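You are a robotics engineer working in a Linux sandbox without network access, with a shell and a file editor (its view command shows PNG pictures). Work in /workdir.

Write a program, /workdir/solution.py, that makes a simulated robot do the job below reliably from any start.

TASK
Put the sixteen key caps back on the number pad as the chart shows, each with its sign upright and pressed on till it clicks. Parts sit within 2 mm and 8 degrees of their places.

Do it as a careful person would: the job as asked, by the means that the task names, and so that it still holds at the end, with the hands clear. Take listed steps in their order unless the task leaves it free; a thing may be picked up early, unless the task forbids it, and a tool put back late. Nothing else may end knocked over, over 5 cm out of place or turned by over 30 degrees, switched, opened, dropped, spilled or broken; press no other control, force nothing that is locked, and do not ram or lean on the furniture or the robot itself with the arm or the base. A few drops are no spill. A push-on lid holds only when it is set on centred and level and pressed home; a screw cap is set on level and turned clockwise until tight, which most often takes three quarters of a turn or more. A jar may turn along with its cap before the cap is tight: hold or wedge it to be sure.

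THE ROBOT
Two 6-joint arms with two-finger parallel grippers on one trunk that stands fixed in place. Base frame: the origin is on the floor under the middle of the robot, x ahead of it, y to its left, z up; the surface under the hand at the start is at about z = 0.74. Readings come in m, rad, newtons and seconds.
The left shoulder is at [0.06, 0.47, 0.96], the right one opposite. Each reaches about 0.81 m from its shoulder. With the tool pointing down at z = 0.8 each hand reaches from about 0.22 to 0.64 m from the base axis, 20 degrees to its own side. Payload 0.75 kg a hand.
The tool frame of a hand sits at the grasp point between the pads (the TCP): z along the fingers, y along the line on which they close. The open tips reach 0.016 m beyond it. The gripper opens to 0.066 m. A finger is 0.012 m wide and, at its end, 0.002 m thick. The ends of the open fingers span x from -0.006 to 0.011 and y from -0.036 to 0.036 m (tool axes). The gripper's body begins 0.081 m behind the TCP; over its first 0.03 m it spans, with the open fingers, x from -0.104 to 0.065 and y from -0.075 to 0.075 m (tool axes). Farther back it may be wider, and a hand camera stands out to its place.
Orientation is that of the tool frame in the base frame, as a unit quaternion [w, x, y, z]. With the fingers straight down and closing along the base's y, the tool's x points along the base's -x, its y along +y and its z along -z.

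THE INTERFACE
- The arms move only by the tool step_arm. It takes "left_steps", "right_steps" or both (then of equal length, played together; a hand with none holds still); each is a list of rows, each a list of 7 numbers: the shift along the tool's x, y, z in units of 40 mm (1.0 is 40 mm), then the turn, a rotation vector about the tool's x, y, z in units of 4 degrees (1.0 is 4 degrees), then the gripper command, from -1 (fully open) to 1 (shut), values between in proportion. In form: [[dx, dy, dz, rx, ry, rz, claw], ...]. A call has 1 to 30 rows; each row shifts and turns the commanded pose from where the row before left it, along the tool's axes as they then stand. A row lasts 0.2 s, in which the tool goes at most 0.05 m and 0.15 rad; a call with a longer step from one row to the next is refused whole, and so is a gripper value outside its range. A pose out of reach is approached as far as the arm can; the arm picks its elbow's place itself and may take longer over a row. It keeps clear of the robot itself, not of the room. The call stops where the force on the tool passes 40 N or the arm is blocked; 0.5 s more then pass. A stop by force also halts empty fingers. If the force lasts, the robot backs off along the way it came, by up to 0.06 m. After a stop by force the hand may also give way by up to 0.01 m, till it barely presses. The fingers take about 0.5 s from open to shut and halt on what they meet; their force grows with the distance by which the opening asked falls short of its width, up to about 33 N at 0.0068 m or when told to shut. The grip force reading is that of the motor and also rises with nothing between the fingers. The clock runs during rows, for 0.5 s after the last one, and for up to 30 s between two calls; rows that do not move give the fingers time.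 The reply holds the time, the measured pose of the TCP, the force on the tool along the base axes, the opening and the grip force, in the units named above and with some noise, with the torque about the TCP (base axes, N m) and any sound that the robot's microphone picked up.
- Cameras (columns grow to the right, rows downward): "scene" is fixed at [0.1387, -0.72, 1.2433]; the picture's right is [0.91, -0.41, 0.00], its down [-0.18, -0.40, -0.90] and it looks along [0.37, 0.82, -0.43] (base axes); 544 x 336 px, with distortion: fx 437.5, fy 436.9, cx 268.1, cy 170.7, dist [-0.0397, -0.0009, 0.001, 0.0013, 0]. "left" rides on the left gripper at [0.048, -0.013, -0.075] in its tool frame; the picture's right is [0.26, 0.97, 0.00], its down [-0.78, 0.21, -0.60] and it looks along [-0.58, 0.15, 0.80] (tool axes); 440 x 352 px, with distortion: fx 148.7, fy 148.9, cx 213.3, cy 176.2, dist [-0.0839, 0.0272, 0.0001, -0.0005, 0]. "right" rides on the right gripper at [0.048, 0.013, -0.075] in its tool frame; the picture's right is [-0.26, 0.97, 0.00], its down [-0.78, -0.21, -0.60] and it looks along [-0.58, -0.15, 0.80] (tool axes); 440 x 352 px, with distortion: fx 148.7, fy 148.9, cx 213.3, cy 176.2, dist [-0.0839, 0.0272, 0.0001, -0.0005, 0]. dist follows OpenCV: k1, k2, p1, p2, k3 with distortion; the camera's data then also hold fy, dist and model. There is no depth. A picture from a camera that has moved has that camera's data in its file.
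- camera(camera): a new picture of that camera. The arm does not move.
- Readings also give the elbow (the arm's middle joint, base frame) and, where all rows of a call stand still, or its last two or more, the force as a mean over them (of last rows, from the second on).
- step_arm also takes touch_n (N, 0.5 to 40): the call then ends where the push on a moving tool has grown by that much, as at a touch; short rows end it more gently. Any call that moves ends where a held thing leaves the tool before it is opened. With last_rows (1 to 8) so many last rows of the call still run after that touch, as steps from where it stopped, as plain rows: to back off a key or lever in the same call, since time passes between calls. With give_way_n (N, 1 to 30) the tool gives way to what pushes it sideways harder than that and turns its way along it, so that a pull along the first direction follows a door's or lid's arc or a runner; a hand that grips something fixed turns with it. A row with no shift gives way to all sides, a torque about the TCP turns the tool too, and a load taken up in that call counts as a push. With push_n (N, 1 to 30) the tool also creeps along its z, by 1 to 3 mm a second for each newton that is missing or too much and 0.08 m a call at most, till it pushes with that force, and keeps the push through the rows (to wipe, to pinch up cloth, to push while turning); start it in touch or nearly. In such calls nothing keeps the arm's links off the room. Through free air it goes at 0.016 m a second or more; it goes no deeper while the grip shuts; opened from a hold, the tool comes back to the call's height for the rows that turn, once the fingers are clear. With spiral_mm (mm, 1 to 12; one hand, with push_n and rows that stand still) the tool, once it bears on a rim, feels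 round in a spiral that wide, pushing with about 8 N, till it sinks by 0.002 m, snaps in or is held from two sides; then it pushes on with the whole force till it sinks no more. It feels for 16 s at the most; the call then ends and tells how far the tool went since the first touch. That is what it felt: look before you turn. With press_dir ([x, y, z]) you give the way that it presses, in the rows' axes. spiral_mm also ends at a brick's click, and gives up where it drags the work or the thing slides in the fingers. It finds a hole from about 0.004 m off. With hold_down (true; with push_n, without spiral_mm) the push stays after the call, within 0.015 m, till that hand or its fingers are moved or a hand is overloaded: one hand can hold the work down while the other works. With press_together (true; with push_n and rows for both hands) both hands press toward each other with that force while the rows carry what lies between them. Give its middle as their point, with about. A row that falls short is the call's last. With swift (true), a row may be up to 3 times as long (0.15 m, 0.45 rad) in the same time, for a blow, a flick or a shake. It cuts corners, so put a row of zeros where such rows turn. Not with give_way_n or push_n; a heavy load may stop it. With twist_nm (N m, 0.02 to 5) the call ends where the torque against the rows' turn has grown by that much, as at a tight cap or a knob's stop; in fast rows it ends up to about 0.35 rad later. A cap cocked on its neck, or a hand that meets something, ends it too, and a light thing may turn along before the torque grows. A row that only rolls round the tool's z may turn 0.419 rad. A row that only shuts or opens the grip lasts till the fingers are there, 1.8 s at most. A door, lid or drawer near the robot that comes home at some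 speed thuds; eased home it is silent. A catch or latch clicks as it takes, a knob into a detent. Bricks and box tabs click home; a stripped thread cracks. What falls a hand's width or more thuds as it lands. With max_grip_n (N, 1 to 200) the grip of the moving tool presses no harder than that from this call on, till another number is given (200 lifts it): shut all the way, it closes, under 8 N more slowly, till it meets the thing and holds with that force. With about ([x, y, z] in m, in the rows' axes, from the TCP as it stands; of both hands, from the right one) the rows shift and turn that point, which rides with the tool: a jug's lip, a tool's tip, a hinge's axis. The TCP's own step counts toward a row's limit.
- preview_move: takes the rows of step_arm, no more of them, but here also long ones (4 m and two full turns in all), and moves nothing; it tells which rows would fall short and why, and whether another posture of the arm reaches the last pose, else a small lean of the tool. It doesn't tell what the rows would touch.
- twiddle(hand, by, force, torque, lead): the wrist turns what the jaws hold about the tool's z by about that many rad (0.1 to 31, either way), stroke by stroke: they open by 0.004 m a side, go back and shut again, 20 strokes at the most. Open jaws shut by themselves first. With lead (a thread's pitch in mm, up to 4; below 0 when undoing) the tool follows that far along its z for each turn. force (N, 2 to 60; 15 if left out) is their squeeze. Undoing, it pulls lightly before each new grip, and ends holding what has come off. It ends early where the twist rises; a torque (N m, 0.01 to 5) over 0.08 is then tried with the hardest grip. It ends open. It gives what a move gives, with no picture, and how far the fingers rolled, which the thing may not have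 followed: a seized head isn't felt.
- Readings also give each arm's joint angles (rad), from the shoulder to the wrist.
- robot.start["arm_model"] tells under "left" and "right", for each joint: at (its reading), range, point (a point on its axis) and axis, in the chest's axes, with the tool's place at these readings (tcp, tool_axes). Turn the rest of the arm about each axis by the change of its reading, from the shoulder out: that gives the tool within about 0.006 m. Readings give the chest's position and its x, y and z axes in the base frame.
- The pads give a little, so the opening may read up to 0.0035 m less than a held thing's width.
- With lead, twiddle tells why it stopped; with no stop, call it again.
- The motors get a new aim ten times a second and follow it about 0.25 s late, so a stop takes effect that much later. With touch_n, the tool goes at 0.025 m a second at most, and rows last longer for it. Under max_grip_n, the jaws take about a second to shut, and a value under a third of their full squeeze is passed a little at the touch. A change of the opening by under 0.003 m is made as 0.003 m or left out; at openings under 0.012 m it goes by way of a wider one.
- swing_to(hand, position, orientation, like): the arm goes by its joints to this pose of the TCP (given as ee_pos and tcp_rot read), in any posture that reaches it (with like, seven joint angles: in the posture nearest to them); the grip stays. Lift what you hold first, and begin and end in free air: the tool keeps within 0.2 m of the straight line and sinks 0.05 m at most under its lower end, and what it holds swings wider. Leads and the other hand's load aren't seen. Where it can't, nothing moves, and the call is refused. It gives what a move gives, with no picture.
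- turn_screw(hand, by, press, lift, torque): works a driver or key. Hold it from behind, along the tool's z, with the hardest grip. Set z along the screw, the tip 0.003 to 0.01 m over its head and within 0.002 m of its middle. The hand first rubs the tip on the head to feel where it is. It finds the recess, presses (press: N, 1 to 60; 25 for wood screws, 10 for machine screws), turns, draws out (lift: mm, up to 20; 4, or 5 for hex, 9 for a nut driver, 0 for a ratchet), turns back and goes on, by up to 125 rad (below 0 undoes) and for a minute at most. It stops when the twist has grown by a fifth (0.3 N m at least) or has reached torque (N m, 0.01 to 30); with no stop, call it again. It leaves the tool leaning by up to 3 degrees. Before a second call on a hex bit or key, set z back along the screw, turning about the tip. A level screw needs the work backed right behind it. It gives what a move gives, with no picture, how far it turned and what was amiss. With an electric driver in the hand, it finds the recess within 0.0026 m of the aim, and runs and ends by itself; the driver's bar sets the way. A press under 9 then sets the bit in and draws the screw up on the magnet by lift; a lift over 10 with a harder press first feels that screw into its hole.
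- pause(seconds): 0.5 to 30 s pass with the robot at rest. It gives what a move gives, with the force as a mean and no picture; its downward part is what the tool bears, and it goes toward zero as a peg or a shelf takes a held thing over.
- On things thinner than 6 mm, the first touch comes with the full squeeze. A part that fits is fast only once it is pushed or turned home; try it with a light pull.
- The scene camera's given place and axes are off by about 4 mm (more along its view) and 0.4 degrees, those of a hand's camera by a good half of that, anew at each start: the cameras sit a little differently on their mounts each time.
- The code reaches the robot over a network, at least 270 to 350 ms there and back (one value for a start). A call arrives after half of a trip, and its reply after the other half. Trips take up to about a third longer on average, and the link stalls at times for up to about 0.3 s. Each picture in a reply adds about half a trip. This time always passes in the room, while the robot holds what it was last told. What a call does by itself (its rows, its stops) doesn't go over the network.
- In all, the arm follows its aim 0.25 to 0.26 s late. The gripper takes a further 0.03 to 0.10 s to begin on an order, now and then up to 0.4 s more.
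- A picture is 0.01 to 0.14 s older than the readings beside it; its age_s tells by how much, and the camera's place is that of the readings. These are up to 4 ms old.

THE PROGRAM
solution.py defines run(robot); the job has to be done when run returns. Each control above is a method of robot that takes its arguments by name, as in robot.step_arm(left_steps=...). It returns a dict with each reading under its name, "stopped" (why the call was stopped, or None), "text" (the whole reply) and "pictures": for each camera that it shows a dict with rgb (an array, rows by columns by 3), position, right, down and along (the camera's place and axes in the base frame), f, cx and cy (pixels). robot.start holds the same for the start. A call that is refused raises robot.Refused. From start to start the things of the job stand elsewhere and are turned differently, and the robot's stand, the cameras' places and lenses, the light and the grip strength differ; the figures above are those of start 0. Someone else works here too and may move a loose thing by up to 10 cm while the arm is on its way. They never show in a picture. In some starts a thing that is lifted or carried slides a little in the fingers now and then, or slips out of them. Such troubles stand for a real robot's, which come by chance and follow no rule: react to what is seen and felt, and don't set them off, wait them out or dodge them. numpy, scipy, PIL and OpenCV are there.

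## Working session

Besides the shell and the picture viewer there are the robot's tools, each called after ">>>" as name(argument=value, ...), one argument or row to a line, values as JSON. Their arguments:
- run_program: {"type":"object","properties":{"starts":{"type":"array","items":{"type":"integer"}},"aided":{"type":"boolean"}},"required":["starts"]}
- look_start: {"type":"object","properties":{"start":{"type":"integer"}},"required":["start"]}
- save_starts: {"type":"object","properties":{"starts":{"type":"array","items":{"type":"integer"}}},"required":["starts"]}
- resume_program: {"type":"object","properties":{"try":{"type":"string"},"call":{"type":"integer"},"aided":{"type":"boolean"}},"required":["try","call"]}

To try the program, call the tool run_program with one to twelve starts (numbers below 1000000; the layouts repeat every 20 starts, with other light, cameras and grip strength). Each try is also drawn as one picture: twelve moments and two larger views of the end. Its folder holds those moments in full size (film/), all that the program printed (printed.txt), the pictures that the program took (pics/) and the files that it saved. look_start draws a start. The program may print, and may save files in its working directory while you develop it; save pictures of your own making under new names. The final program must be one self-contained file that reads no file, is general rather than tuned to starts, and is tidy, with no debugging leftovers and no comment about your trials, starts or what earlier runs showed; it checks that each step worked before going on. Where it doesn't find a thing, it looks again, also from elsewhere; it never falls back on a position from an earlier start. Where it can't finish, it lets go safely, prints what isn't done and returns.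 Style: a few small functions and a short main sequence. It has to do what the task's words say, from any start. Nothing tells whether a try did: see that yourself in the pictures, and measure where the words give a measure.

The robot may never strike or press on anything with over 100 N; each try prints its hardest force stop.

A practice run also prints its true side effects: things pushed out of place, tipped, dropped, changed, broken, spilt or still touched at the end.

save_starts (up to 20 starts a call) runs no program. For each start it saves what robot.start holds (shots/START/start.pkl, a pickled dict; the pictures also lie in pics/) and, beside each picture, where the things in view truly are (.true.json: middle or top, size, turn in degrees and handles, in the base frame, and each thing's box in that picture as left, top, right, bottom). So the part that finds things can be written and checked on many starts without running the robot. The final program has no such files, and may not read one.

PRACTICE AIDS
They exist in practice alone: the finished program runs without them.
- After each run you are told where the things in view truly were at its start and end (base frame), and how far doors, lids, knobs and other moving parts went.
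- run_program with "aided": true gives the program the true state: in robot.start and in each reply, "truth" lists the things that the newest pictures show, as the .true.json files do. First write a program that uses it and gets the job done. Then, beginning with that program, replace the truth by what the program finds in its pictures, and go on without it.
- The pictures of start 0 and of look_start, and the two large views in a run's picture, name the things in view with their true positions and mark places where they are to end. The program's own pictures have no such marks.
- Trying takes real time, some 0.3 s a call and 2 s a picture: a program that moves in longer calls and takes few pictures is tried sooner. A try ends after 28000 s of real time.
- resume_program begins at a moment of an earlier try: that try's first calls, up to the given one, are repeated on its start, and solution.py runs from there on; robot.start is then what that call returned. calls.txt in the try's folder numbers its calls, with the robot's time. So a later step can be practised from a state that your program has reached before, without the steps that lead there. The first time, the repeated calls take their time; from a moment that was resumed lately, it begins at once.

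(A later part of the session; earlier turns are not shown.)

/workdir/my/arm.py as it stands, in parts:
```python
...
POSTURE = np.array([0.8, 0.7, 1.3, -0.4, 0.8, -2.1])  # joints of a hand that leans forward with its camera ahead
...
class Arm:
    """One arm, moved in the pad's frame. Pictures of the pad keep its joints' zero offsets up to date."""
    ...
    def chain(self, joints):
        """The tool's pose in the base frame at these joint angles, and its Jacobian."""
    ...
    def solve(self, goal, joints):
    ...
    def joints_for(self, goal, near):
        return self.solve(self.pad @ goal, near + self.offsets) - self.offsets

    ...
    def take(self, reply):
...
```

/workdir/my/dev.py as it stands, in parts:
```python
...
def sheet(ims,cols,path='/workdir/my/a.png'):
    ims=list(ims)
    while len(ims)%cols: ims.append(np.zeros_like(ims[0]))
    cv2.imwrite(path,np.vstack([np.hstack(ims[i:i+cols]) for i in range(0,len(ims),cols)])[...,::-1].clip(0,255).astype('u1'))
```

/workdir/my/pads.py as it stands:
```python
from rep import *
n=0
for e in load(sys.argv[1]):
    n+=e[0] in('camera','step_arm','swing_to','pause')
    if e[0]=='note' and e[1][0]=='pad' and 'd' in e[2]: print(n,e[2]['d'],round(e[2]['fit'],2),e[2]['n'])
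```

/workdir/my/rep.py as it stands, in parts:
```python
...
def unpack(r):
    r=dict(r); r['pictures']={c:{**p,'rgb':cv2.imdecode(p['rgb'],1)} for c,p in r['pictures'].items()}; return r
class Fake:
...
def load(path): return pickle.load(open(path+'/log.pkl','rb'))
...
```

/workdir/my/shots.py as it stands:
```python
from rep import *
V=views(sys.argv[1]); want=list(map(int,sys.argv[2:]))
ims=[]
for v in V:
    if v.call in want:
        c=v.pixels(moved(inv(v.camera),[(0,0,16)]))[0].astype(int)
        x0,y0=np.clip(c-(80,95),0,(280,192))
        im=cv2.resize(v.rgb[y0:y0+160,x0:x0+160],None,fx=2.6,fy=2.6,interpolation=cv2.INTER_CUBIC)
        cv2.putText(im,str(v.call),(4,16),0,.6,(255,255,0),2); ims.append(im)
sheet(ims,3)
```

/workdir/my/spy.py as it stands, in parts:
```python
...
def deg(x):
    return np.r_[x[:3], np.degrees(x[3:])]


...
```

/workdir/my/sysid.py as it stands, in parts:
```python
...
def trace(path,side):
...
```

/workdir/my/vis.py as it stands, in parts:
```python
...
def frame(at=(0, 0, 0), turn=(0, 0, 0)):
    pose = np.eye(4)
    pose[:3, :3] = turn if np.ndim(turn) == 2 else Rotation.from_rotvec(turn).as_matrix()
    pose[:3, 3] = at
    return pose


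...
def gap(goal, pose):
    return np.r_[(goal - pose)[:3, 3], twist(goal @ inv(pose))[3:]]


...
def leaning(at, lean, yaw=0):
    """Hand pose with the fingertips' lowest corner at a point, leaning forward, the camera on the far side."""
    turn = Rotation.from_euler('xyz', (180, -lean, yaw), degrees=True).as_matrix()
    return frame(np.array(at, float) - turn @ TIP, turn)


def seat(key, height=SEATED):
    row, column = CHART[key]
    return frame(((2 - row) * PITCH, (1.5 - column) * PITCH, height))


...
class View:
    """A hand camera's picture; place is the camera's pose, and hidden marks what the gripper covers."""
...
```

```bash
cd /workdir/my && cat > t12.py <<'EOF'
from rep import *
L=load(sys.argv[1]); side='right'; arm=Arm(Fake(L[0][2]),side); n=0
a,b=map(int,sys.argv[2:4])
np.set_printoptions(linewidth=200,formatter={'float':lambda x:'%6.2f'%x})
for name,args,r in L[1:]:
    if name not in('camera','step_arm','swing_to','pause'): continue
    n+=1
    if name=='camera':
        if args['camera']!=side: continue
        v=View(unpack(r)['pictures'][side])
        if n==3: mount=inv(arm.read)@v.place
        if a<=n<=b: print(n,'cam  ',' '*44,deg(gap(v.place@inv(mount),arm.chain(raw)[0])), [k for k in r if k!='pictures'] if n<a+3 else '')
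        continue
    arm.take(r); raw=np.array(r[side+'_joint angles'])[arm.used]
    if a<=n<=b: print(n,name[:5],str(r[side+'_joint angles']).ljust(50),deg(gap(arm.read,arm.chain(raw)[0])),r[side+'_ee_pos'],r[side+'_tcp_rot'])
EOF
python t12.py ../runs/012_start0 45 70
```

```text
45 step_ [0.789, 1.021, 0.0, 0.885, -0.435, 0.951, -2.142]  [  0.13  -0.03   0.60   0.12  -0.03  -0.04] [0.5533, -0.0703, 0.7905] [0.011, 0.972, -0.004, 0.236]
46 cam                                                [  0.20  -0.19   0.79   0.10   0.04  -0.06] ['stopped', 'text', 'taken']
47 swing [0.791, 1.021, 0.0, 0.88, -0.431, 0.946, -2.135]   [  0.65  -0.29   0.09   0.14  -0.07  -0.12] [0.554, -0.0674, 0.7917] [0.005, 0.971, -0.008, 0.238]
48 swing [0.791, 1.016, 0.0, 0.88, -0.433, 0.949, -2.135]   [  0.52  -0.00   0.54   0.03  -0.11  -0.12] [0.5544, -0.0672, 0.7953] [0.006, 0.971, -0.008, 0.24]
49 swing [0.791, 1.019, 0.0, 0.88, -0.436, 0.955, -2.135]   [  0.39   0.32   0.23   0.02  -0.08   0.08] [0.5537, -0.0685, 0.793] [0.01, 0.971, -0.006, 0.238]
50 swing [0.791, 1.021, 0.0, 0.878, -0.431, 0.949, -2.136]  [ -0.14   0.03  -0.26   0.05   0.05   0.09] [0.5533, -0.0672, 0.7919] [0.006, 0.972, -0.006, 0.237]
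51 swing [0.792, 1.021, 0.0, 0.878, -0.429, 0.955, -2.145]  [  0.69  -0.04  -0.14  -0.06   0.01  -0.03] [0.5529, -0.0676, 0.7916] [0.01, 0.972, -0.003, 0.235]
52 swing [0.791, 1.019, 0.0, 0.874, -0.429, 0.955, -2.145]  [  0.09   0.24  -0.20   0.03  -0.11   0.11] [0.5537, -0.0668, 0.7942] [0.007, 0.971, -0.003, 0.238]
53 swing [0.789, 1.021, 0.0, 0.874, -0.429, 0.955, -2.14]   [ -0.08   0.16   0.07  -0.03  -0.08   0.01] [0.5541, -0.0681, 0.7932] [0.008, 0.971, -0.007, 0.237]
54 swing [0.791, 1.021, 0.0, 0.871, -0.431, 0.96, -2.14]    [  0.59  -0.39   0.24   0.03  -0.04  -0.06] [0.5543, -0.0681, 0.7943] [0.009, 0.971, -0.007, 0.237]
55 step_ [0.791, 1.031, 0.0, 0.871, -0.431, 0.946, -2.136]  [  0.41  -0.04   0.01   0.04   0.02   0.02] [0.5543, -0.0666, 0.7884] [0.006, 0.972, -0.006, 0.237]
56 step_ [0.791, 1.031, 0.0, 0.869, -0.433, 0.942, -2.133]  [ -0.10  -0.52  -1.00  -0.05   0.06  -0.15] [0.5548, -0.0662, 0.7884] [0.005, 0.971, -0.008, 0.239]
57 step_ [0.791, 1.037, 0.0, 0.862, -0.431, 0.951, -2.133]  [  0.49  -0.02   0.94   0.02  -0.15  -0.07] [0.5549, -0.0664, 0.7884] [0.007, 0.971, -0.009, 0.238]
58 step_ [0.791, 1.033, 0.0, 0.869, -0.435, 0.944, -2.133]  [  0.29  -0.27   0.24   0.08   0.10  -0.17] [0.555, -0.0667, 0.7884] [0.006, 0.971, -0.008, 0.238]
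59 step_ [0.791, 1.026, 0.0, 0.86, -0.426, 0.97, -2.142]    [ -0.03  -0.30  -0.41  -0.13   0.06  -0.01] [0.5536, -0.0677, 0.7935] [0.011, 0.972, -0.008, 0.234]
60 cam                                                [ -0.02  -0.46   0.06   0.03   0.07  -0.04] 
61 swing [0.791, 1.026, 0.0, 0.864, -0.426, 0.96, -2.143]   [  0.25   0.30   0.30   0.14  -0.13   0.07] [0.5541, -0.0662, 0.7933] [0.006, 0.972, -0.006, 0.237]
62 swing [0.791, 1.028, 0.0, 0.862, -0.424, 0.969, -2.143]  [  0.13  -0.12  -0.67  -0.05  -0.04  -0.05] [0.553, -0.0678, 0.7912] [0.011, 0.972, -0.008, 0.233]
63 swing [0.791, 1.025, 0.0, 0.862, -0.424, 0.969, -2.147]  [  0.08   0.12   0.33  -0.02  -0.04  -0.00] [0.5533, -0.0672, 0.7941] [0.01, 0.972, -0.006, 0.234]
64 swing [0.791, 1.03, 0.0, 0.862, -0.429, 0.963, -2.145]   [  0.27  -0.04   0.30  -0.07  -0.07  -0.04] [0.5541, -0.0674, 0.7915] [0.011, 0.972, -0.005, 0.236]
65 swing [0.791, 1.026, 0.0, 0.864, -0.429, 0.965, -2.138]  [  0.28  -0.09  -0.15  -0.05  -0.05   0.06] [0.554, -0.0677, 0.7928] [0.01, 0.972, -0.008, 0.236]
66 swing [0.791, 1.026, 0.0, 0.864, -0.428, 0.965, -2.138]  [  0.30   0.12   0.31   0.05  -0.09  -0.01] [0.5539, -0.0674, 0.7932] [0.009, 0.972, -0.009, 0.236]
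67 step_ [0.791, 1.031, 0.0, 0.864, -0.435, 0.948, -2.14]   [  0.08   0.19   0.02   0.07   0.04  -0.10] [0.5556, -0.0657, 0.791] [0.006, 0.971, -0.005, 0.24]
68 step_ [0.791, 1.033, 0.0, 0.846, -0.422, 0.981, -2.152]  [  0.02   0.31   0.05  -0.00  -0.06  -0.01] [0.5539, -0.0667, 0.7936] [0.012, 0.972, -0.006, 0.233]
69 cam                                                [  0.34   0.25   1.41   0.14   0.00  -0.06] 
70 step_ [0.791, 1.045, 0.0, 0.836, -0.422, 0.979, -2.15]   [  0.15   0.20  -0.48  -0.06  -0.08   0.05] [0.5547, -0.066, 0.789] [0.012, 0.972, -0.006, 0.233]
```

```bash
cd /workdir/my && cat plot.py; cat > t13.py <<'EOF'
from sysid import *
rows=[]
for path in ('../runs/012_start0','../runs/012_start1'):
    arm,T=trace(path,'right')
    for p,e in zip(T,T[1:]):
        if e['mine'] and e['name']=='swing_to' and abs(e['aim']-p['aim']).max()<.06:
            rows.append((path[-1],e['aim']-p['raw'],e['raw']-p['raw'],-arm.chain(e['raw'])[1][2,1]))
ims=[]
for j in range(6):
    im=np.full((400,400,3),255,'u1'); R=(15,60,30,15,15,15)[j]; S=15
    for k in range(-60,61,5):
        c=(0,0,0) if k==0 else (220,220,220)
        cv2.line(im,(int(200+k*200/R),0),(int(200+k*200/R),400),c); cv2.line(im,(0,int(200-k*200/S)),(400,int(200-k*200/S)),c)
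    for s,x,y,l in rows:
        cv2.circle(im,(int(200+x[j]*1e3*200/R),int(200-(y[j]*1e3+np.random.uniform(-.3,.3))*200/S)),2,(255,0,0) if s=='0' else (0,0,255),-1)
    cv2.putText(im,f'j{j} x=aim-q0 y=dq grid 5',(4,16),0,.5,(0,0,0)); ims.append(im)
sheet(ims,3)
EOF
python t13.py
```

```text
import numpy as np, cv2
def plot(series,path,W=1400,H=170,titles=None):
    out=[]
    cols=[(0,0,200),(200,0,0),(0,150,0),(0,140,200),(150,0,150)]
    for k,ss in enumerate(series):
        im=np.full((H,W,3),255,'u1')
        lo=min(np.nanmin(s) for s in ss); hi=max(np.nanmax(s) for s in ss)+1e-9
        if lo<0<hi: y=int(H-8-(0-lo)/(hi-lo)*(H-16)); cv2.line(im,(0,y),(W,y),(200,200,200))
        for c,s in zip(cols,ss):
            pts=np.array([(40+i*(W-50)/max(1,len(s)-1),H-8-(v-lo)/(hi-lo)*(H-16)) for i,v in enumerate(s)]).astype(int)
            cv2.polylines(im,[pts],False,c,1,cv2.LINE_AA)
            for p in pts: cv2.circle(im,tuple(map(int,p)),2,c,-1)
        cv2.putText(im,'%.2f'%hi,(0,12),0,0.4,0);cv2.putText(im,'%.2f'%lo,(0,H-4),0,0.4,0)
        if titles: cv2.putText(im,titles[k],(0,H//2),0,0.45,0)
        im[-1]=0; out.append(im)
    cv2.imwrite(path,np.vstack(out))
```

View /workdir/my/a.png

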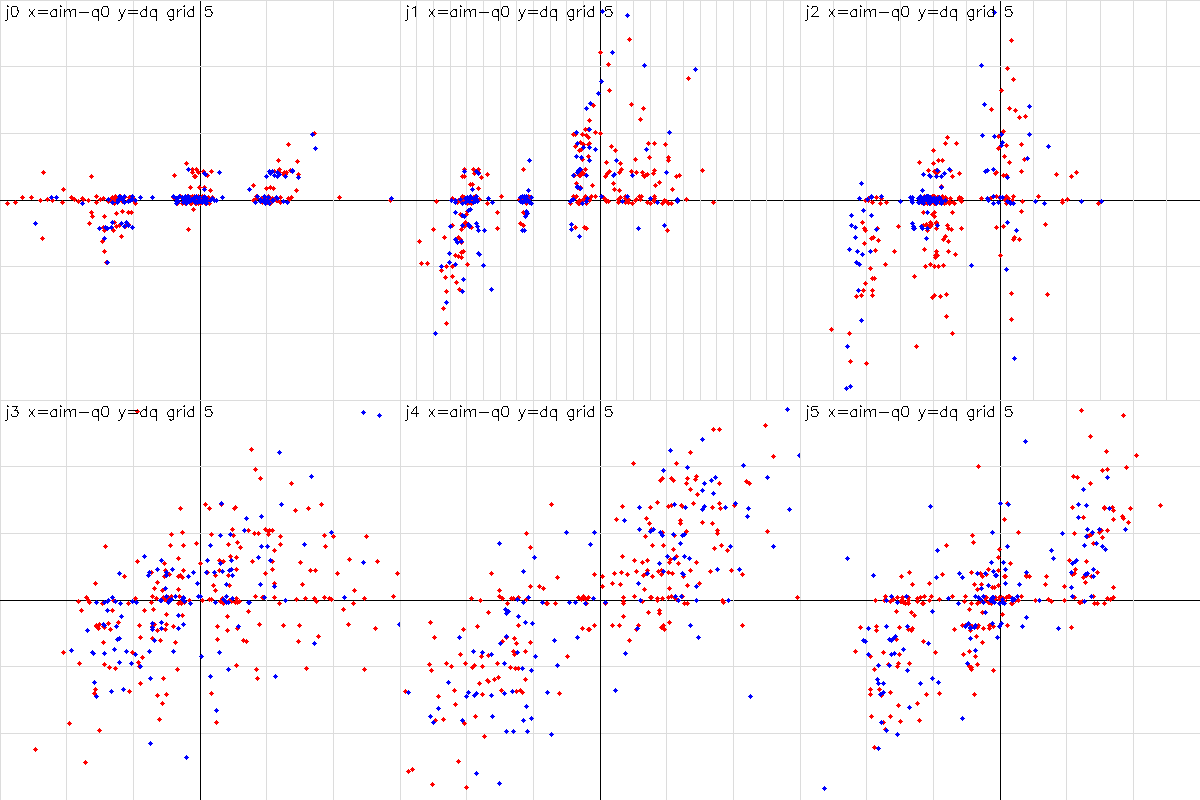

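```bash
cd /workdir/my && cat > t14.py <<'EOF'
from sysid import *
def fuse(arm,raw,pose):
    p,J=arm.chain(raw); W=1/np.array([.15,.15,.15,.001,.001,.001])**2
    return raw+np.linalg.solve(J.T*W@J+np.eye(6)/.0006**2,J.T@(W*gap(pose,p)))
for side in ('right','left'):
  for path in sys.argv[1:]:
    arm,T=trace(path,side)
    res=np.array([deg(gap(e['pose'],arm.chain(e['raw'])[0])) for e in T]); print(side,path,'pose-FK',res.mean(0),res.std(0))
    for e in T: e['q']=fuse(arm,e['raw'],e['pose'])
    L=load(path); notes=[]; n=0
    for x in L:
        n+=x[0] in('camera','step_arm','swing_to','pause')
        if x[0]=='note' and x[1][:2]==('go',side): notes.append((n,x[2]['dq']))
    E={e['n']:e for e in T}
    D=[(dq,(E[n]['q']-E[n]['aim'])*1e3,-arm.chain(E[n]['q'])[1][2],E[n]['F']) for n,dq in notes if n in E]
    dq,lag,lever,F=map(np.array,zip(*D))
    for j in range(6):
        s=''
        for w in (1,-1):
            m=(w*dq[:,j]>10)&(abs(lag[:,j])<70)
            if m.sum()<4: continue
            s+=f'  way {w:2d} n={m.sum():3d} lag {np.median(lag[m,j]):5.1f} sd {lag[m,j].std():4.1f}'
            if j in(1,2):
                c=np.polyfit(lever[m,j],lag[m,j],1); s+=f' fit {c[1]:5.1f}+{c[0]:.4f}*l sd {np.std(lag[m,j]-np.polyval(c,lever[m,j])):4.1f}'
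        print(j,s)
EOF
python t14.py ../runs/012_start0 ../runs/012_start1
```

```text
right ../runs/012_start0 pose-FK [ 0.15 -0.05 -0.05 -0.   -0.    0.  ] [0.3  0.32 0.39 0.07 0.07 0.07]
0   way  1 n= 15 lag  -4.2 sd  1.3  way -1 n= 13 lag   4.9 sd  1.4
1   way  1 n= 31 lag   8.2 sd  3.1 fit  -4.1+0.0203*l sd  2.9  way -1 n= 54 lag  36.6 sd  7.4 fit  -1.2+0.0668*l sd  4.9
2   way  1 n= 35 lag   1.4 sd  5.3 fit   7.2+-0.0178*l sd  5.2  way -1 n=  8 lag  15.2 sd  4.6 fit  39.7+-0.0814*l sd  4.1
3   way  1 n= 38 lag  -0.9 sd  3.7  way -1 n= 38 lag   3.5 sd  6.5
4   way  1 n= 35 lag  -0.7 sd  4.4  way -1 n= 49 lag   2.8 sd  3.8
5   way  1 n= 43 lag  -3.5 sd  5.9  way -1 n= 43 lag   4.9 sd  4.7
right ../runs/012_start1 pose-FK [ 0.19  0.1   0.23 -0.   -0.   -0.01] [0.3  0.34 0.38 0.07 0.06 0.07]
0   way  1 n= 17 lag  -3.5 sd  2.2  way -1 n= 16 lag   3.8 sd  2.2
1   way  1 n= 30 lag   7.6 sd  5.0 fit -10.1+0.0314*l sd  4.7  way -1 n= 43 lag  33.4 sd  8.2 fit  -1.8+0.0660*l sd  5.6
2   way  1 n= 28 lag   0.1 sd  6.1 fit  -8.9+0.0307*l sd  6.1  way -1 n= 11 lag  20.4 sd  8.4 fit  -2.1+0.0661*l sd  8.2
3   way  1 n= 31 lag  -1.0 sd  4.2  way -1 n= 35 lag   5.0 sd  7.2
4   way  1 n= 29 lag  -0.6 sd  4.4  way -1 n= 44 lag   3.1 sd  5.0
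5   way  1 n= 42 lag  -3.0 sd  7.7  way -1 n= 34 lag   5.1 sd  5.1
left ../runs/012_start0 pose-FK [ 0.17 -0.14 -0.07 -0.    0.03 -0.  ] [0.2  0.25 0.25 0.05 0.06 0.06]
0   way  1 n= 10 lag  -5.0 sd  1.4  way -1 n=  8 lag   7.1 sd  1.3
1   way  1 n= 16 lag   7.1 sd  2.4 fit   2.8+0.0077*l sd  2.4  way -1 n= 19 lag  35.8 sd  6.3 fit   2.7+0.0609*l sd  1.9
2   way  1 n= 11 lag   0.9 sd  3.0 fit   1.8+-0.0045*l sd  3.0  way -1 n=  8 lag  18.7 sd  4.6 fit  -3.2+0.0714*l sd  4.1
3   way  1 n= 17 lag  -1.5 sd  4.2  way -1 n= 15 lag   5.0 sd  4.2
4   way  1 n= 15 lag   0.0 sd  4.5  way -1 n= 17 lag   1.1 sd  4.6
5   way  1 n= 18 lag  -2.1 sd  5.9  way -1 n= 17 lag   4.2 sd  3.7
left ../runs/012_start1 pose-FK [ 0.04  0.18  0.14 -0.01  0.05 -0.02] [0.24 0.27 0.31 0.06 0.08 0.06]
0   way  1 n= 12 lag  -5.5 sd  2.0  way -1 n=  8 lag   5.1 sd  1.9
1   way  1 n= 21 lag   7.5 sd  3.4 fit  -4.8+0.0224*l sd  3.2  way -1 n= 24 lag  37.7 sd  7.2 fit  -2.3+0.0721*l sd  3.0
2   way  1 n= 13 lag   1.6 sd  5.7 fit  18.5+-0.0606*l sd  5.5  way -1 n=  8 lag  19.9 sd  5.9 fit   2.3+0.0527*l sd  5.8
3   way  1 n= 19 lag  -0.6 sd  4.1  way -1 n= 23 lag   5.4 sd  4.2
4   way  1 n= 18 lag   0.1 sd  5.5  way -1 n= 25 lag   1.3 sd  5.4
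5   way  1 n= 24 lag  -4.5 sd  5.6  way -1 n= 20 lag   5.0 sd  3.8
```

```bash
cd /workdir/my && cat > t15.py <<'EOF'
from sysid import *
def fuse(arm,raw,pose):
    p,J=arm.chain(raw); W=1/np.array([.15,.15,.15,.001,.001,.001])**2
    return raw+np.linalg.solve(J.T*W@J+np.eye(6)/.0006**2,J.T@(W*gap(pose,p)))
R={'swing_to':[], 'step_arm':[]}
for path in sys.argv[1:]:
  for side in ('right','left'):
    arm,T=trace(path,side)
    for e in T: e['q']=fuse(arm,e['raw'],e['pose'])
    for p,e in zip(T,T[1:]):
        if not e['mine'] or e['pose'][2,3]<792 or abs(e['aim']-p['aim']).max()>.08: continue
        lv=-arm.chain(e['q'])[1][2]
        lo=np.array([-4.3,-3+.02*lv[1],1,-1,-.5,-3.5])/1e3; hi=np.array([5,-1+.067*lv[1],18,5,2.5,5])/1e3
        pred=np.clip(p['q'],e['aim']+lo,e['aim']+hi)
        J=arm.chain(e['q'])[1]
        R[e['name']].append(np.r_[(e['q']-pred)*1e3,deg(J@(e['q']-pred))])
np.set_printoptions(precision=2,linewidth=200)
for k,r in R.items():
    r=np.array(r); print(k,len(r)); print(r.mean(0)); print(r.std(0)); print(np.corrcoef(r[:,:6].T)); print('auto',[round(np.corrcoef(r[1:,j],r[:-1,j])[0,1],2) for j in range(12)])
EOF
python t15.py ../runs/012_start0 ../runs/012_start1
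```

```text
swing_to 253
[-1.12 -7.67 -1.85 -3.6  -1.39 -0.07  2.21  0.81  5.6   0.35 -0.53  0.05]
[ 7.89 10.69  4.24  7.66  4.74  2.8   5.31  3.58  7.96  0.5   0.82  0.37]
[[ 1.    0.23  0.36  0.71  0.32  0.05]
 [ 0.23  1.    0.61  0.72  0.33 -0.12]
 [ 0.36  0.61  1.    0.59 -0.04  0.18]
 [ 0.71  0.72  0.59  1.    0.45 -0.21]
 [ 0.32  0.33 -0.04  0.45  1.   -0.13]
 [ 0.05 -0.12  0.18 -0.21 -0.13  1.  ]]
auto [np.float64(0.94), np.float64(0.84), np.float64(0.44), np.float64(0.81), np.float64(0.26), np.float64(-0.0), np.float64(0.92), np.float64(0.88), np.float64(0.84), np.float64(0.74), np.float64(0.84), np.float64(0.75)]
step_arm 93
[-0.86 -6.55 -2.52 -2.69  1.96  0.67  1.67  0.49  4.93  0.25 -0.39 -0.06]
[ 7.02 13.44  7.17  6.73  6.58  3.96  4.67  3.25  9.13  0.37  0.72  0.38]
[[ 1.    0.31  0.14  0.62 -0.18  0.09]
 [ 0.31  1.    0.21  0.73 -0.5   0.05]
 [ 0.14  0.21  1.    0.14 -0.77  0.45]
 [ 0.62  0.73  0.14  1.   -0.29 -0.26]
 [-0.18 -0.5  -0.77 -0.29  1.   -0.38]
 [ 0.09  0.05  0.45 -0.26 -0.38  1.  ]]
auto [np.float64(0.08), np.float64(0.22), np.float64(-0.07), np.float64(0.28), np.float64(-0.19), np.float64(0.03), np.float64(0.17), np.float64(-0.05), np.float64(0.17), np.float64(0.11), np.float64(0.21), np.float64(-0.07)]
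```

```bash
cd /workdir/my && sed -i "s/    r=np.array(r); print(k,len(r))/    r=np.array(r); print(len(r)); r=r[(abs(r[:,0])<2.5)\&(abs(r[:,1])<7)]; print(k,len(r))/; s/\[round(np.corrcoef(r\[1:,j\],r\[:-1,j\])\[0,1\],2) for j in range(12)\]/np.array([np.corrcoef(r[1:,j],r[:-1,j])[0,1] for j in range(12)])/" t15.py && python t15.py ../runs/012_start0 ../runs/012_start1; cut -c1-170 ../runs/012_start0/notes.txt | tail -46
```

```text
253
swing_to 155
[-0.08 -0.67 -0.09 -0.04 -0.67 -0.36  0.17  0.19  0.46  0.05 -0.04  0.03]
[0.74 1.94 2.25 2.62 3.77 2.88 0.52 0.82 1.28 0.2  0.16 0.16]
[[ 1.   -0.13 -0.06 -0.25 -0.07 -0.01]
 [-0.13  1.   -0.25  0.11  0.37 -0.11]
 [-0.06 -0.25  1.   -0.18 -0.5   0.43]
 [-0.25  0.11 -0.18  1.    0.18 -0.52]
 [-0.07  0.37 -0.5   0.18  1.   -0.17]
 [-0.01 -0.11  0.43 -0.52 -0.17  1.  ]]
auto [ 0.06  0.38 -0.08 -0.17  0.03 -0.05  0.13  0.1   0.43  0.07  0.07 -0.06]
93
step_arm 58
[ 0.18 -1.24 -1.07 -0.68 -0.15  0.82  0.31  0.44  1.18  0.13 -0.11 -0.02]
[0.74 3.39 5.72 3.74 4.48 4.05 0.82 0.85 2.03 0.2  0.19 0.14]
[[ 1.   -0.03  0.04 -0.02  0.11  0.03]
 [-0.03  1.   -0.46  0.15  0.5  -0.22]
 [ 0.04 -0.46  1.   -0.41 -0.82  0.45]
 [-0.02  0.15 -0.41  1.    0.4  -0.8 ]
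 [ 0.11  0.5  -0.82  0.4   1.   -0.43]
 [ 0.03 -0.22  0.45 -0.8  -0.43  1.  ]]
auto [-0.01  0.2  -0.02  0.09 -0.05 -0.02 -0.06  0.07  0.08  0.05  0.02  0.02]
[375] held d=[ 0.06  0.01  0.02 -0.01 -0.07  0.09] fit=0.94 opening=15.4
[384] press 6 0 start=[ 0.1   0.24 26.61] at=[ 1.04  0.96 32.77] F=2.8 clicked=False
[385] press 6 5 start=[ 0.1   0.24 26.61] at=[ 1.25  0.94 32.77] F=8.3 clicked=False
[387] held d=[-0.11  0.02  0.02  0.01  0.01 -0.1 ] fit=0.61 opening=15.4
[396] press 6 0 start=[ 0.77  1.08 27.92] at=[ 0.69  0.18 31.53] F=4.8 clicked=False
[397] press 6 5 start=[ 0.77  1.08 27.92] at=[ 0.74  0.09 30.8 ] F=7.0 clicked=True
[401] seated 6 d=[-1.98 -1.01  0.05  0.02 -0.02  5.73] fit=0.88 score=[0.97 0.42 0.82 0.36]
[403] forget at=[ -71.09 -197.98] fit=0.12
[405] cap 7 d=[ 0.09  0.05  0.    0.    0.   -0.03] at=[ -82.24 -191.56   10.      0.      0.      6.7 ] fit=0.95 score=0.98 arm=right lean=30
[409] shut opening=14.5 tip=[-0.24 -0.41 -3.72] width=18.0
[411] held d=[ 1.97  0.08  0.07  0.02 -0.11  0.11] fit=1.0 opening=14.5
[413] held d=[ 0.02  0.02  0.03  0.01 -0.15  0.29] fit=0.93 opening=14.5
[422] press 7 0 start=[ 2.59 -0.88 29.81] at=[ 3.2   2.47 39.51] F=18.9 clicked=False
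[424] held d=[ 0.07  0.    0.03  0.   -0.25  0.26] fit=1.0 opening=14.5
[433] press 7 0 start=[ 1.69  0.85 29.89] at=[ 1.72  1.48 39.87] F=21.1 clicked=False
[435] held d=[-0.06 -0.02  0.02 -0.01 -0.39  0.17] fit=1.0 opening=14.5
[444] press 7 0 start=[ 1.45  1.1  29.79] at=[ 2.12  1.6  39.39] F=21.9 clicked=False
[446] held d=[ 0.12 -0.05  0.02 -0.02 -0.47  0.13] fit=0.96 opening=14.5
[455] press 7 0 start=[ 1.15  1.2  29.81] at=[ 1.42  1.49 39.57] F=20.6 clicked=False
[457] held d=[-0.02 -0.04  0.03 -0.01 -0.38 -0.09] fit=0.96 opening=14.5
[466] press 7 0 start=[ 1.06  1.04 29.45] at=[ 1.26  1.32 39.13] F=17.7 clicked=False
[469] down at=[ 0.48  1.08  0.37  0.12 -0.15  0.38] F=2.2
[473] forget at=[ 67.88 -96.12] fit=0.52
[476] forget at=[ 50.62 106.4 ] fit=0.53
[476] cap 8 d=[ 6.16 -1.99  0.    0.    0.   -0.2 ] at=[  1.24 194.13  10.     0.     0.     5.99] fit=0.95 score=0.91 arm=left lean=30
[480] shut opening=0.0 tip=[ 0.69 -0.34 -4.19] width=18.0
[486] forget at=[59.7  84.85] fit=0.12
[486] cap 0 d=[ 5.31 -3.86  0.    0.    0.   -0.43] at=[ -3.53 148.05  10.     0.     0.     0.18] fit=0.88 score=0.96 arm=left lean=30
[488] shut opening=0.0 tip=[-0.15 -1.72 -4.19] width=37.05
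[494] forget at=[ -5.67 104.17] fit=0.14
[494] cap Del d=[ 5.2  -4.11  0.    0.    0.   -0.54] at=[62.8  94.18 10.    0.    0.   -0.91] fit=0.67 score=0.76 arm=left lean=30
[499] shut opening=0.0 tip=[ 0.17  0.11 -3.61] width=18.0
[506] cap Enter d=[2.25 0.55 0.   0.   0.   0.23] at=[ 55.26 -92.45  10.     0.     0.    -8.43] fit=0.94 score=0.96 arm=right lean=30
[509] shut opening=13.6 tip=[-1.64  0.47 -4.24] width=18.0
[511] held d=[ 1.28 -0.11 -0.15 -0.02 -1.1   0.81] fit=1.0 opening=13.6
[513] held d=[ 0.5  -0.1  -0.08 -0.01 -0.8   0.46] fit=0.85 opening=13.6
[522] press Enter 0 start=[ 1.42  1.4  30.1 ] at=[ 1.98  1.89 39.7 ] F=28.9 clicked=False
[524] held d=[ 0.6   0.04  0.03  0.02 -0.94  0.67] fit=0.79 opening=13.6
[533] press Enter 0 start=[ 1.07  1.61 29.51] at=[ 1.26  1.86 39.38] F=24.8 clicked=False
[535] held d=[ 0.03  0.    0.01  0.01 -0.62  0.31] fit=0.77 opening=13.6
[544] press Enter 0 start=[ 1.04  1.28 29.51] at=[ 1.38  1.83 39.51] F=22.9 clicked=False
[546] held d=[-0.03  0.    0.01  0.02 -0.51  0.11] fit=0.79 opening=13.6
[555] press Enter 0 start=[ 0.94  1.17 29.31] at=[ 1.13  1.38 39.19] F=22.6 clicked=False
[557] held d=[-0.07 -0.02  0.01 -0.01  0.13 -0.21] fit=0.79 opening=13.6
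[566] press Enter 0 start=[ 1.31  0.51 29.16] at=[ 1.52  0.83 39.05] F=24.7 clicked=False
[570] down at=[ 1.47  0.41  1.27 -0.17 -0.44  0.1 ] F=4.7
```

```bash
cd /workdir/my && python pads.py ../runs/012_start1 | head -45; python shots.py ../runs/012_start1 81 105 160 172 198 209 223 232 243
```

```text
9 [-0.01  0.41 -0.95 -0.44  0.01  0.07] 0.92 459
11 [-0.32 -0.83 -0.8  -0.22  0.16  0.06] 0.97 379
14 [ 0.42 -0.08  0.86  0.17 -0.04  0.25] 0.89 552
16 [-0.37 -0.42 -0.12  0.13  0.06  0.14] 0.95 391
18 [0. 0. 0. 0. 0. 0.] 0.0 42
28 [0. 0. 0. 0. 0. 0.] 0.0 40
34 [ 0.46  0.16  0.39  0.58 -0.11 -0.06] 0.95 645
37 [-0.19 -0.44 -0.45 -0.22  0.03 -0.08] 0.99 349
44 [ 0.11 -0.13 -0.42 -0.14  0.11 -0.09] 0.96 363
46 [0. 0. 0. 0. 0. 0.] 0.0 27
57 [0. 0. 0. 0. 0. 0.] 0.0 26
61 [0. 0. 0. 0. 0. 0.] 0.0 26
72 [0. 0. 0. 0. 0. 0.] 0.0 25
81 [-0.54 -0.57 -0.69  0.67 -0.72 -0.03] 0.97 510
83 [ 0.44  0.68 -0.17  0.08 -0.12  0.05] 0.94 704
88 [ 0.18 -0.25  0.02 -0.08 -0.08 -0.03] 0.95 777
90 [0. 0. 0. 0. 0. 0.] 0.0 26
105 [-0.    0.4   0.08  0.43 -0.14 -0.09] 0.96 408
108 [ 0.56 -0.3  -0.88  0.16  0.4  -0.06] 0.9 478
116 [-0.5  -0.14 -0.6   0.12  0.39 -0.1 ] 0.93 433
122 [-0.55  0.37 -0.44  0.25  0.3  -0.14] 0.91 631
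125 [ 0.39  0.55  0.59  0.06 -0.06 -0.09] 0.93 523
132 [ 0.04  0.02  0.16  0.05  0.06 -0.06] 0.93 600
134 [-0.14  0.09 -1.26  0.33 -0.47  0.16] 0.93 237
145 [ 0.34  0.21 -0.22  0.43 -0.59  0.17] 0.95 231
160 [ 0.24 -0.29  0.7   0.29  0.21 -0.02] 0.94 469
162 [-0.01  0.29 -1.78  0.06  0.42 -0.07] 0.94 465
170 [-0.31  0.02 -0.27  0.14  0.55 -0.  ] 0.93 468
172 [-0.25  0.04  1.77  0.43  0.13  0.12] 0.95 527
183 [-0.21  0.31 -0.32  0.26  0.11  0.12] 0.94 524
198 [-0.33  0.   -0.02 -0.03  0.3   0.16] 0.95 633
200 [-0.98  0.7  -1.67  0.1   0.32  0.33] 0.95 365
207 [-0.43 -0.09 -0.13  0.08  0.16  0.17] 0.93 386
209 [-0.05  0.22  1.77  0.15 -0.04 -0.05] 0.91 469
223 [-0.29 -0.29 -0.07  0.33  0.21 -0.14] 0.9 467
232 [-4.89 -4.92  5.06 -0.08  0.06 -4.06] 0.89 633
234 [-4.48 -0.33 -0.79 -0.25  0.06 -2.56] 0.89 527
236 [ 2.06 -2.69 -0.26 -0.48 -0.25 -1.89] 0.89 533
241 [ 2.43 -2.77 -0.29 -0.57 -0.43 -1.35] 0.87 522
243 [ 3.06 -3.62  1.01 -0.42 -0.18 -0.93] 0.51 429
254 [ 1.58 -2.48 -1.54 -2.92  0.25 -1.65] 0.39 407
259 [ 1.61 -2.09 -1.37 -2.69  0.26 -1.63] 0.4 411
264 [ 2.1  -2.42 -1.34 -3.17  0.28 -1.45] 0.39 401
269 [ 1.92 -2.11 -1.84 -2.7   0.33 -1.4 ] 0.4 420
286 [ 4.12  1.34 -0.64 -3.37  0.13 -1.43] 0.48 479
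```

View /workdir/my/a.png

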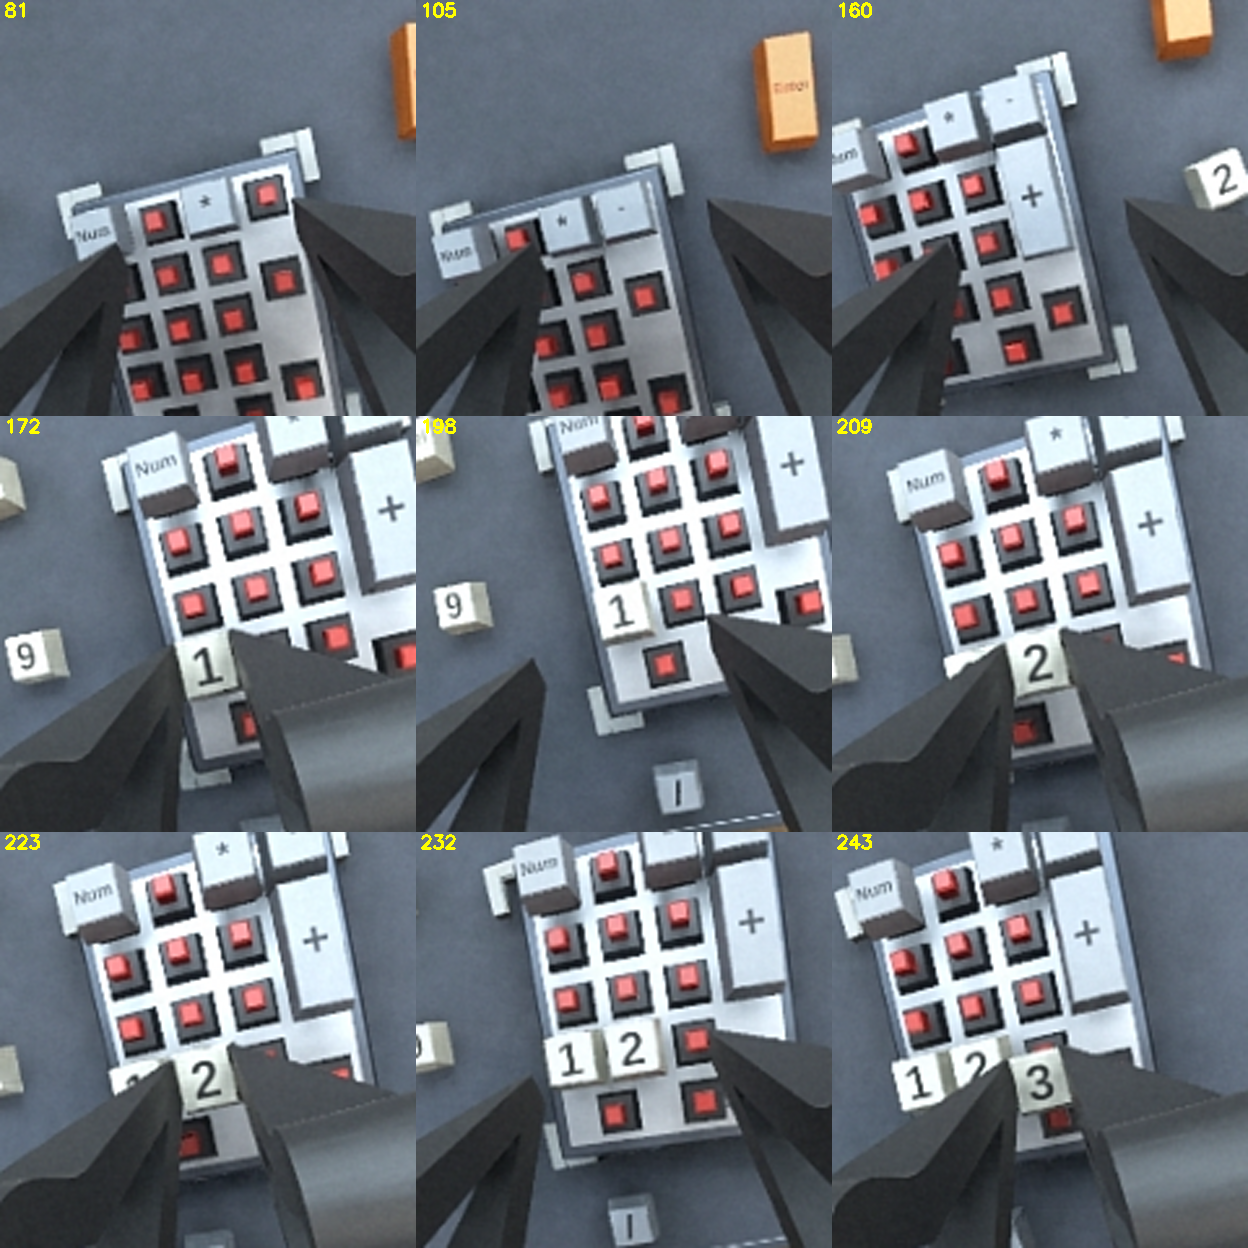

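```bash
cd /workdir/my && cp vis.py old/vis2.py && cp arm.py old/arm2.py && cp job.py old/job2.py && cat > t16.py <<'EOF'
from rep import *
L=load('../runs/012_start1'); arm=Arm(Fake(L[0][2]),'right'); left=Arm(Fake(L[0][2]),'left')
for a in (arm,left):
  a.pad=frame((520,-50,748)); print(a.side,a.limits.T)
  for key in ('/','-','7','+','1','Enter','0'):
    s=''
    for lean in (0,10,15,20,25,30):
        try: q=a.joints_for(leaning(seat(key)[:3,3],lean),POSTURE); s+=f' {lean}:{q[2]:.2f}'
        except Trouble: s+=f' {lean}:----'
    print(key.ljust(6),s)
EOF
python t16.py; grep -n "TRAVEL\|DEPTH" *.py | grep -v "^job\|^t[0-9]" | head
```

```text
right [[-3.05 -1.82  0.03 -3.05 -1.83 -3.05]
 [ 3.05  1.22  3.11  3.05  2.2   3.05]]
/       0:---- 10:---- 15:---- 20:0.30 25:0.61 30:0.77
-       0:---- 10:---- 15:0.62 20:0.80 25:0.93 30:1.03
7       0:---- 10:---- 15:---- 20:0.23 25:0.59 30:0.75
+       0:---- 10:0.73 15:0.88 20:1.00 25:1.10 30:1.18
1       0:---- 10:0.30 15:0.61 20:0.77 25:0.89 30:0.98
Enter   0:0.73 10:1.00 15:1.11 20:1.20 25:1.28 30:1.34
0       0:---- 10:0.72 15:0.86 20:0.97 25:1.06 30:1.13
left [[-3.05 -1.82  0.03 -3.05 -1.83 -3.05]
 [ 3.05  1.22  3.11  3.05  2.2   3.05]]
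/       0:---- 10:---- 15:---- 20:---- 25:---- 30:----
-       0:---- 10:---- 15:---- 20:---- 25:---- 30:----
7       0:---- 10:---- 15:---- 20:---- 25:---- 30:----
+       0:---- 10:---- 15:---- 20:---- 25:---- 30:----
1       0:---- 10:---- 15:---- 20:---- 25:0.36 30:0.59
Enter   0:---- 10:---- 15:---- 20:---- 25:---- 30:----
0       0:---- 10:---- 15:---- 20:---- 25:0.45 30:0.63
arm.py:196:            self.go(up(max(0, TRAVEL - moved(self.pose, TIP)[2])) @ self.pose, goal)
```

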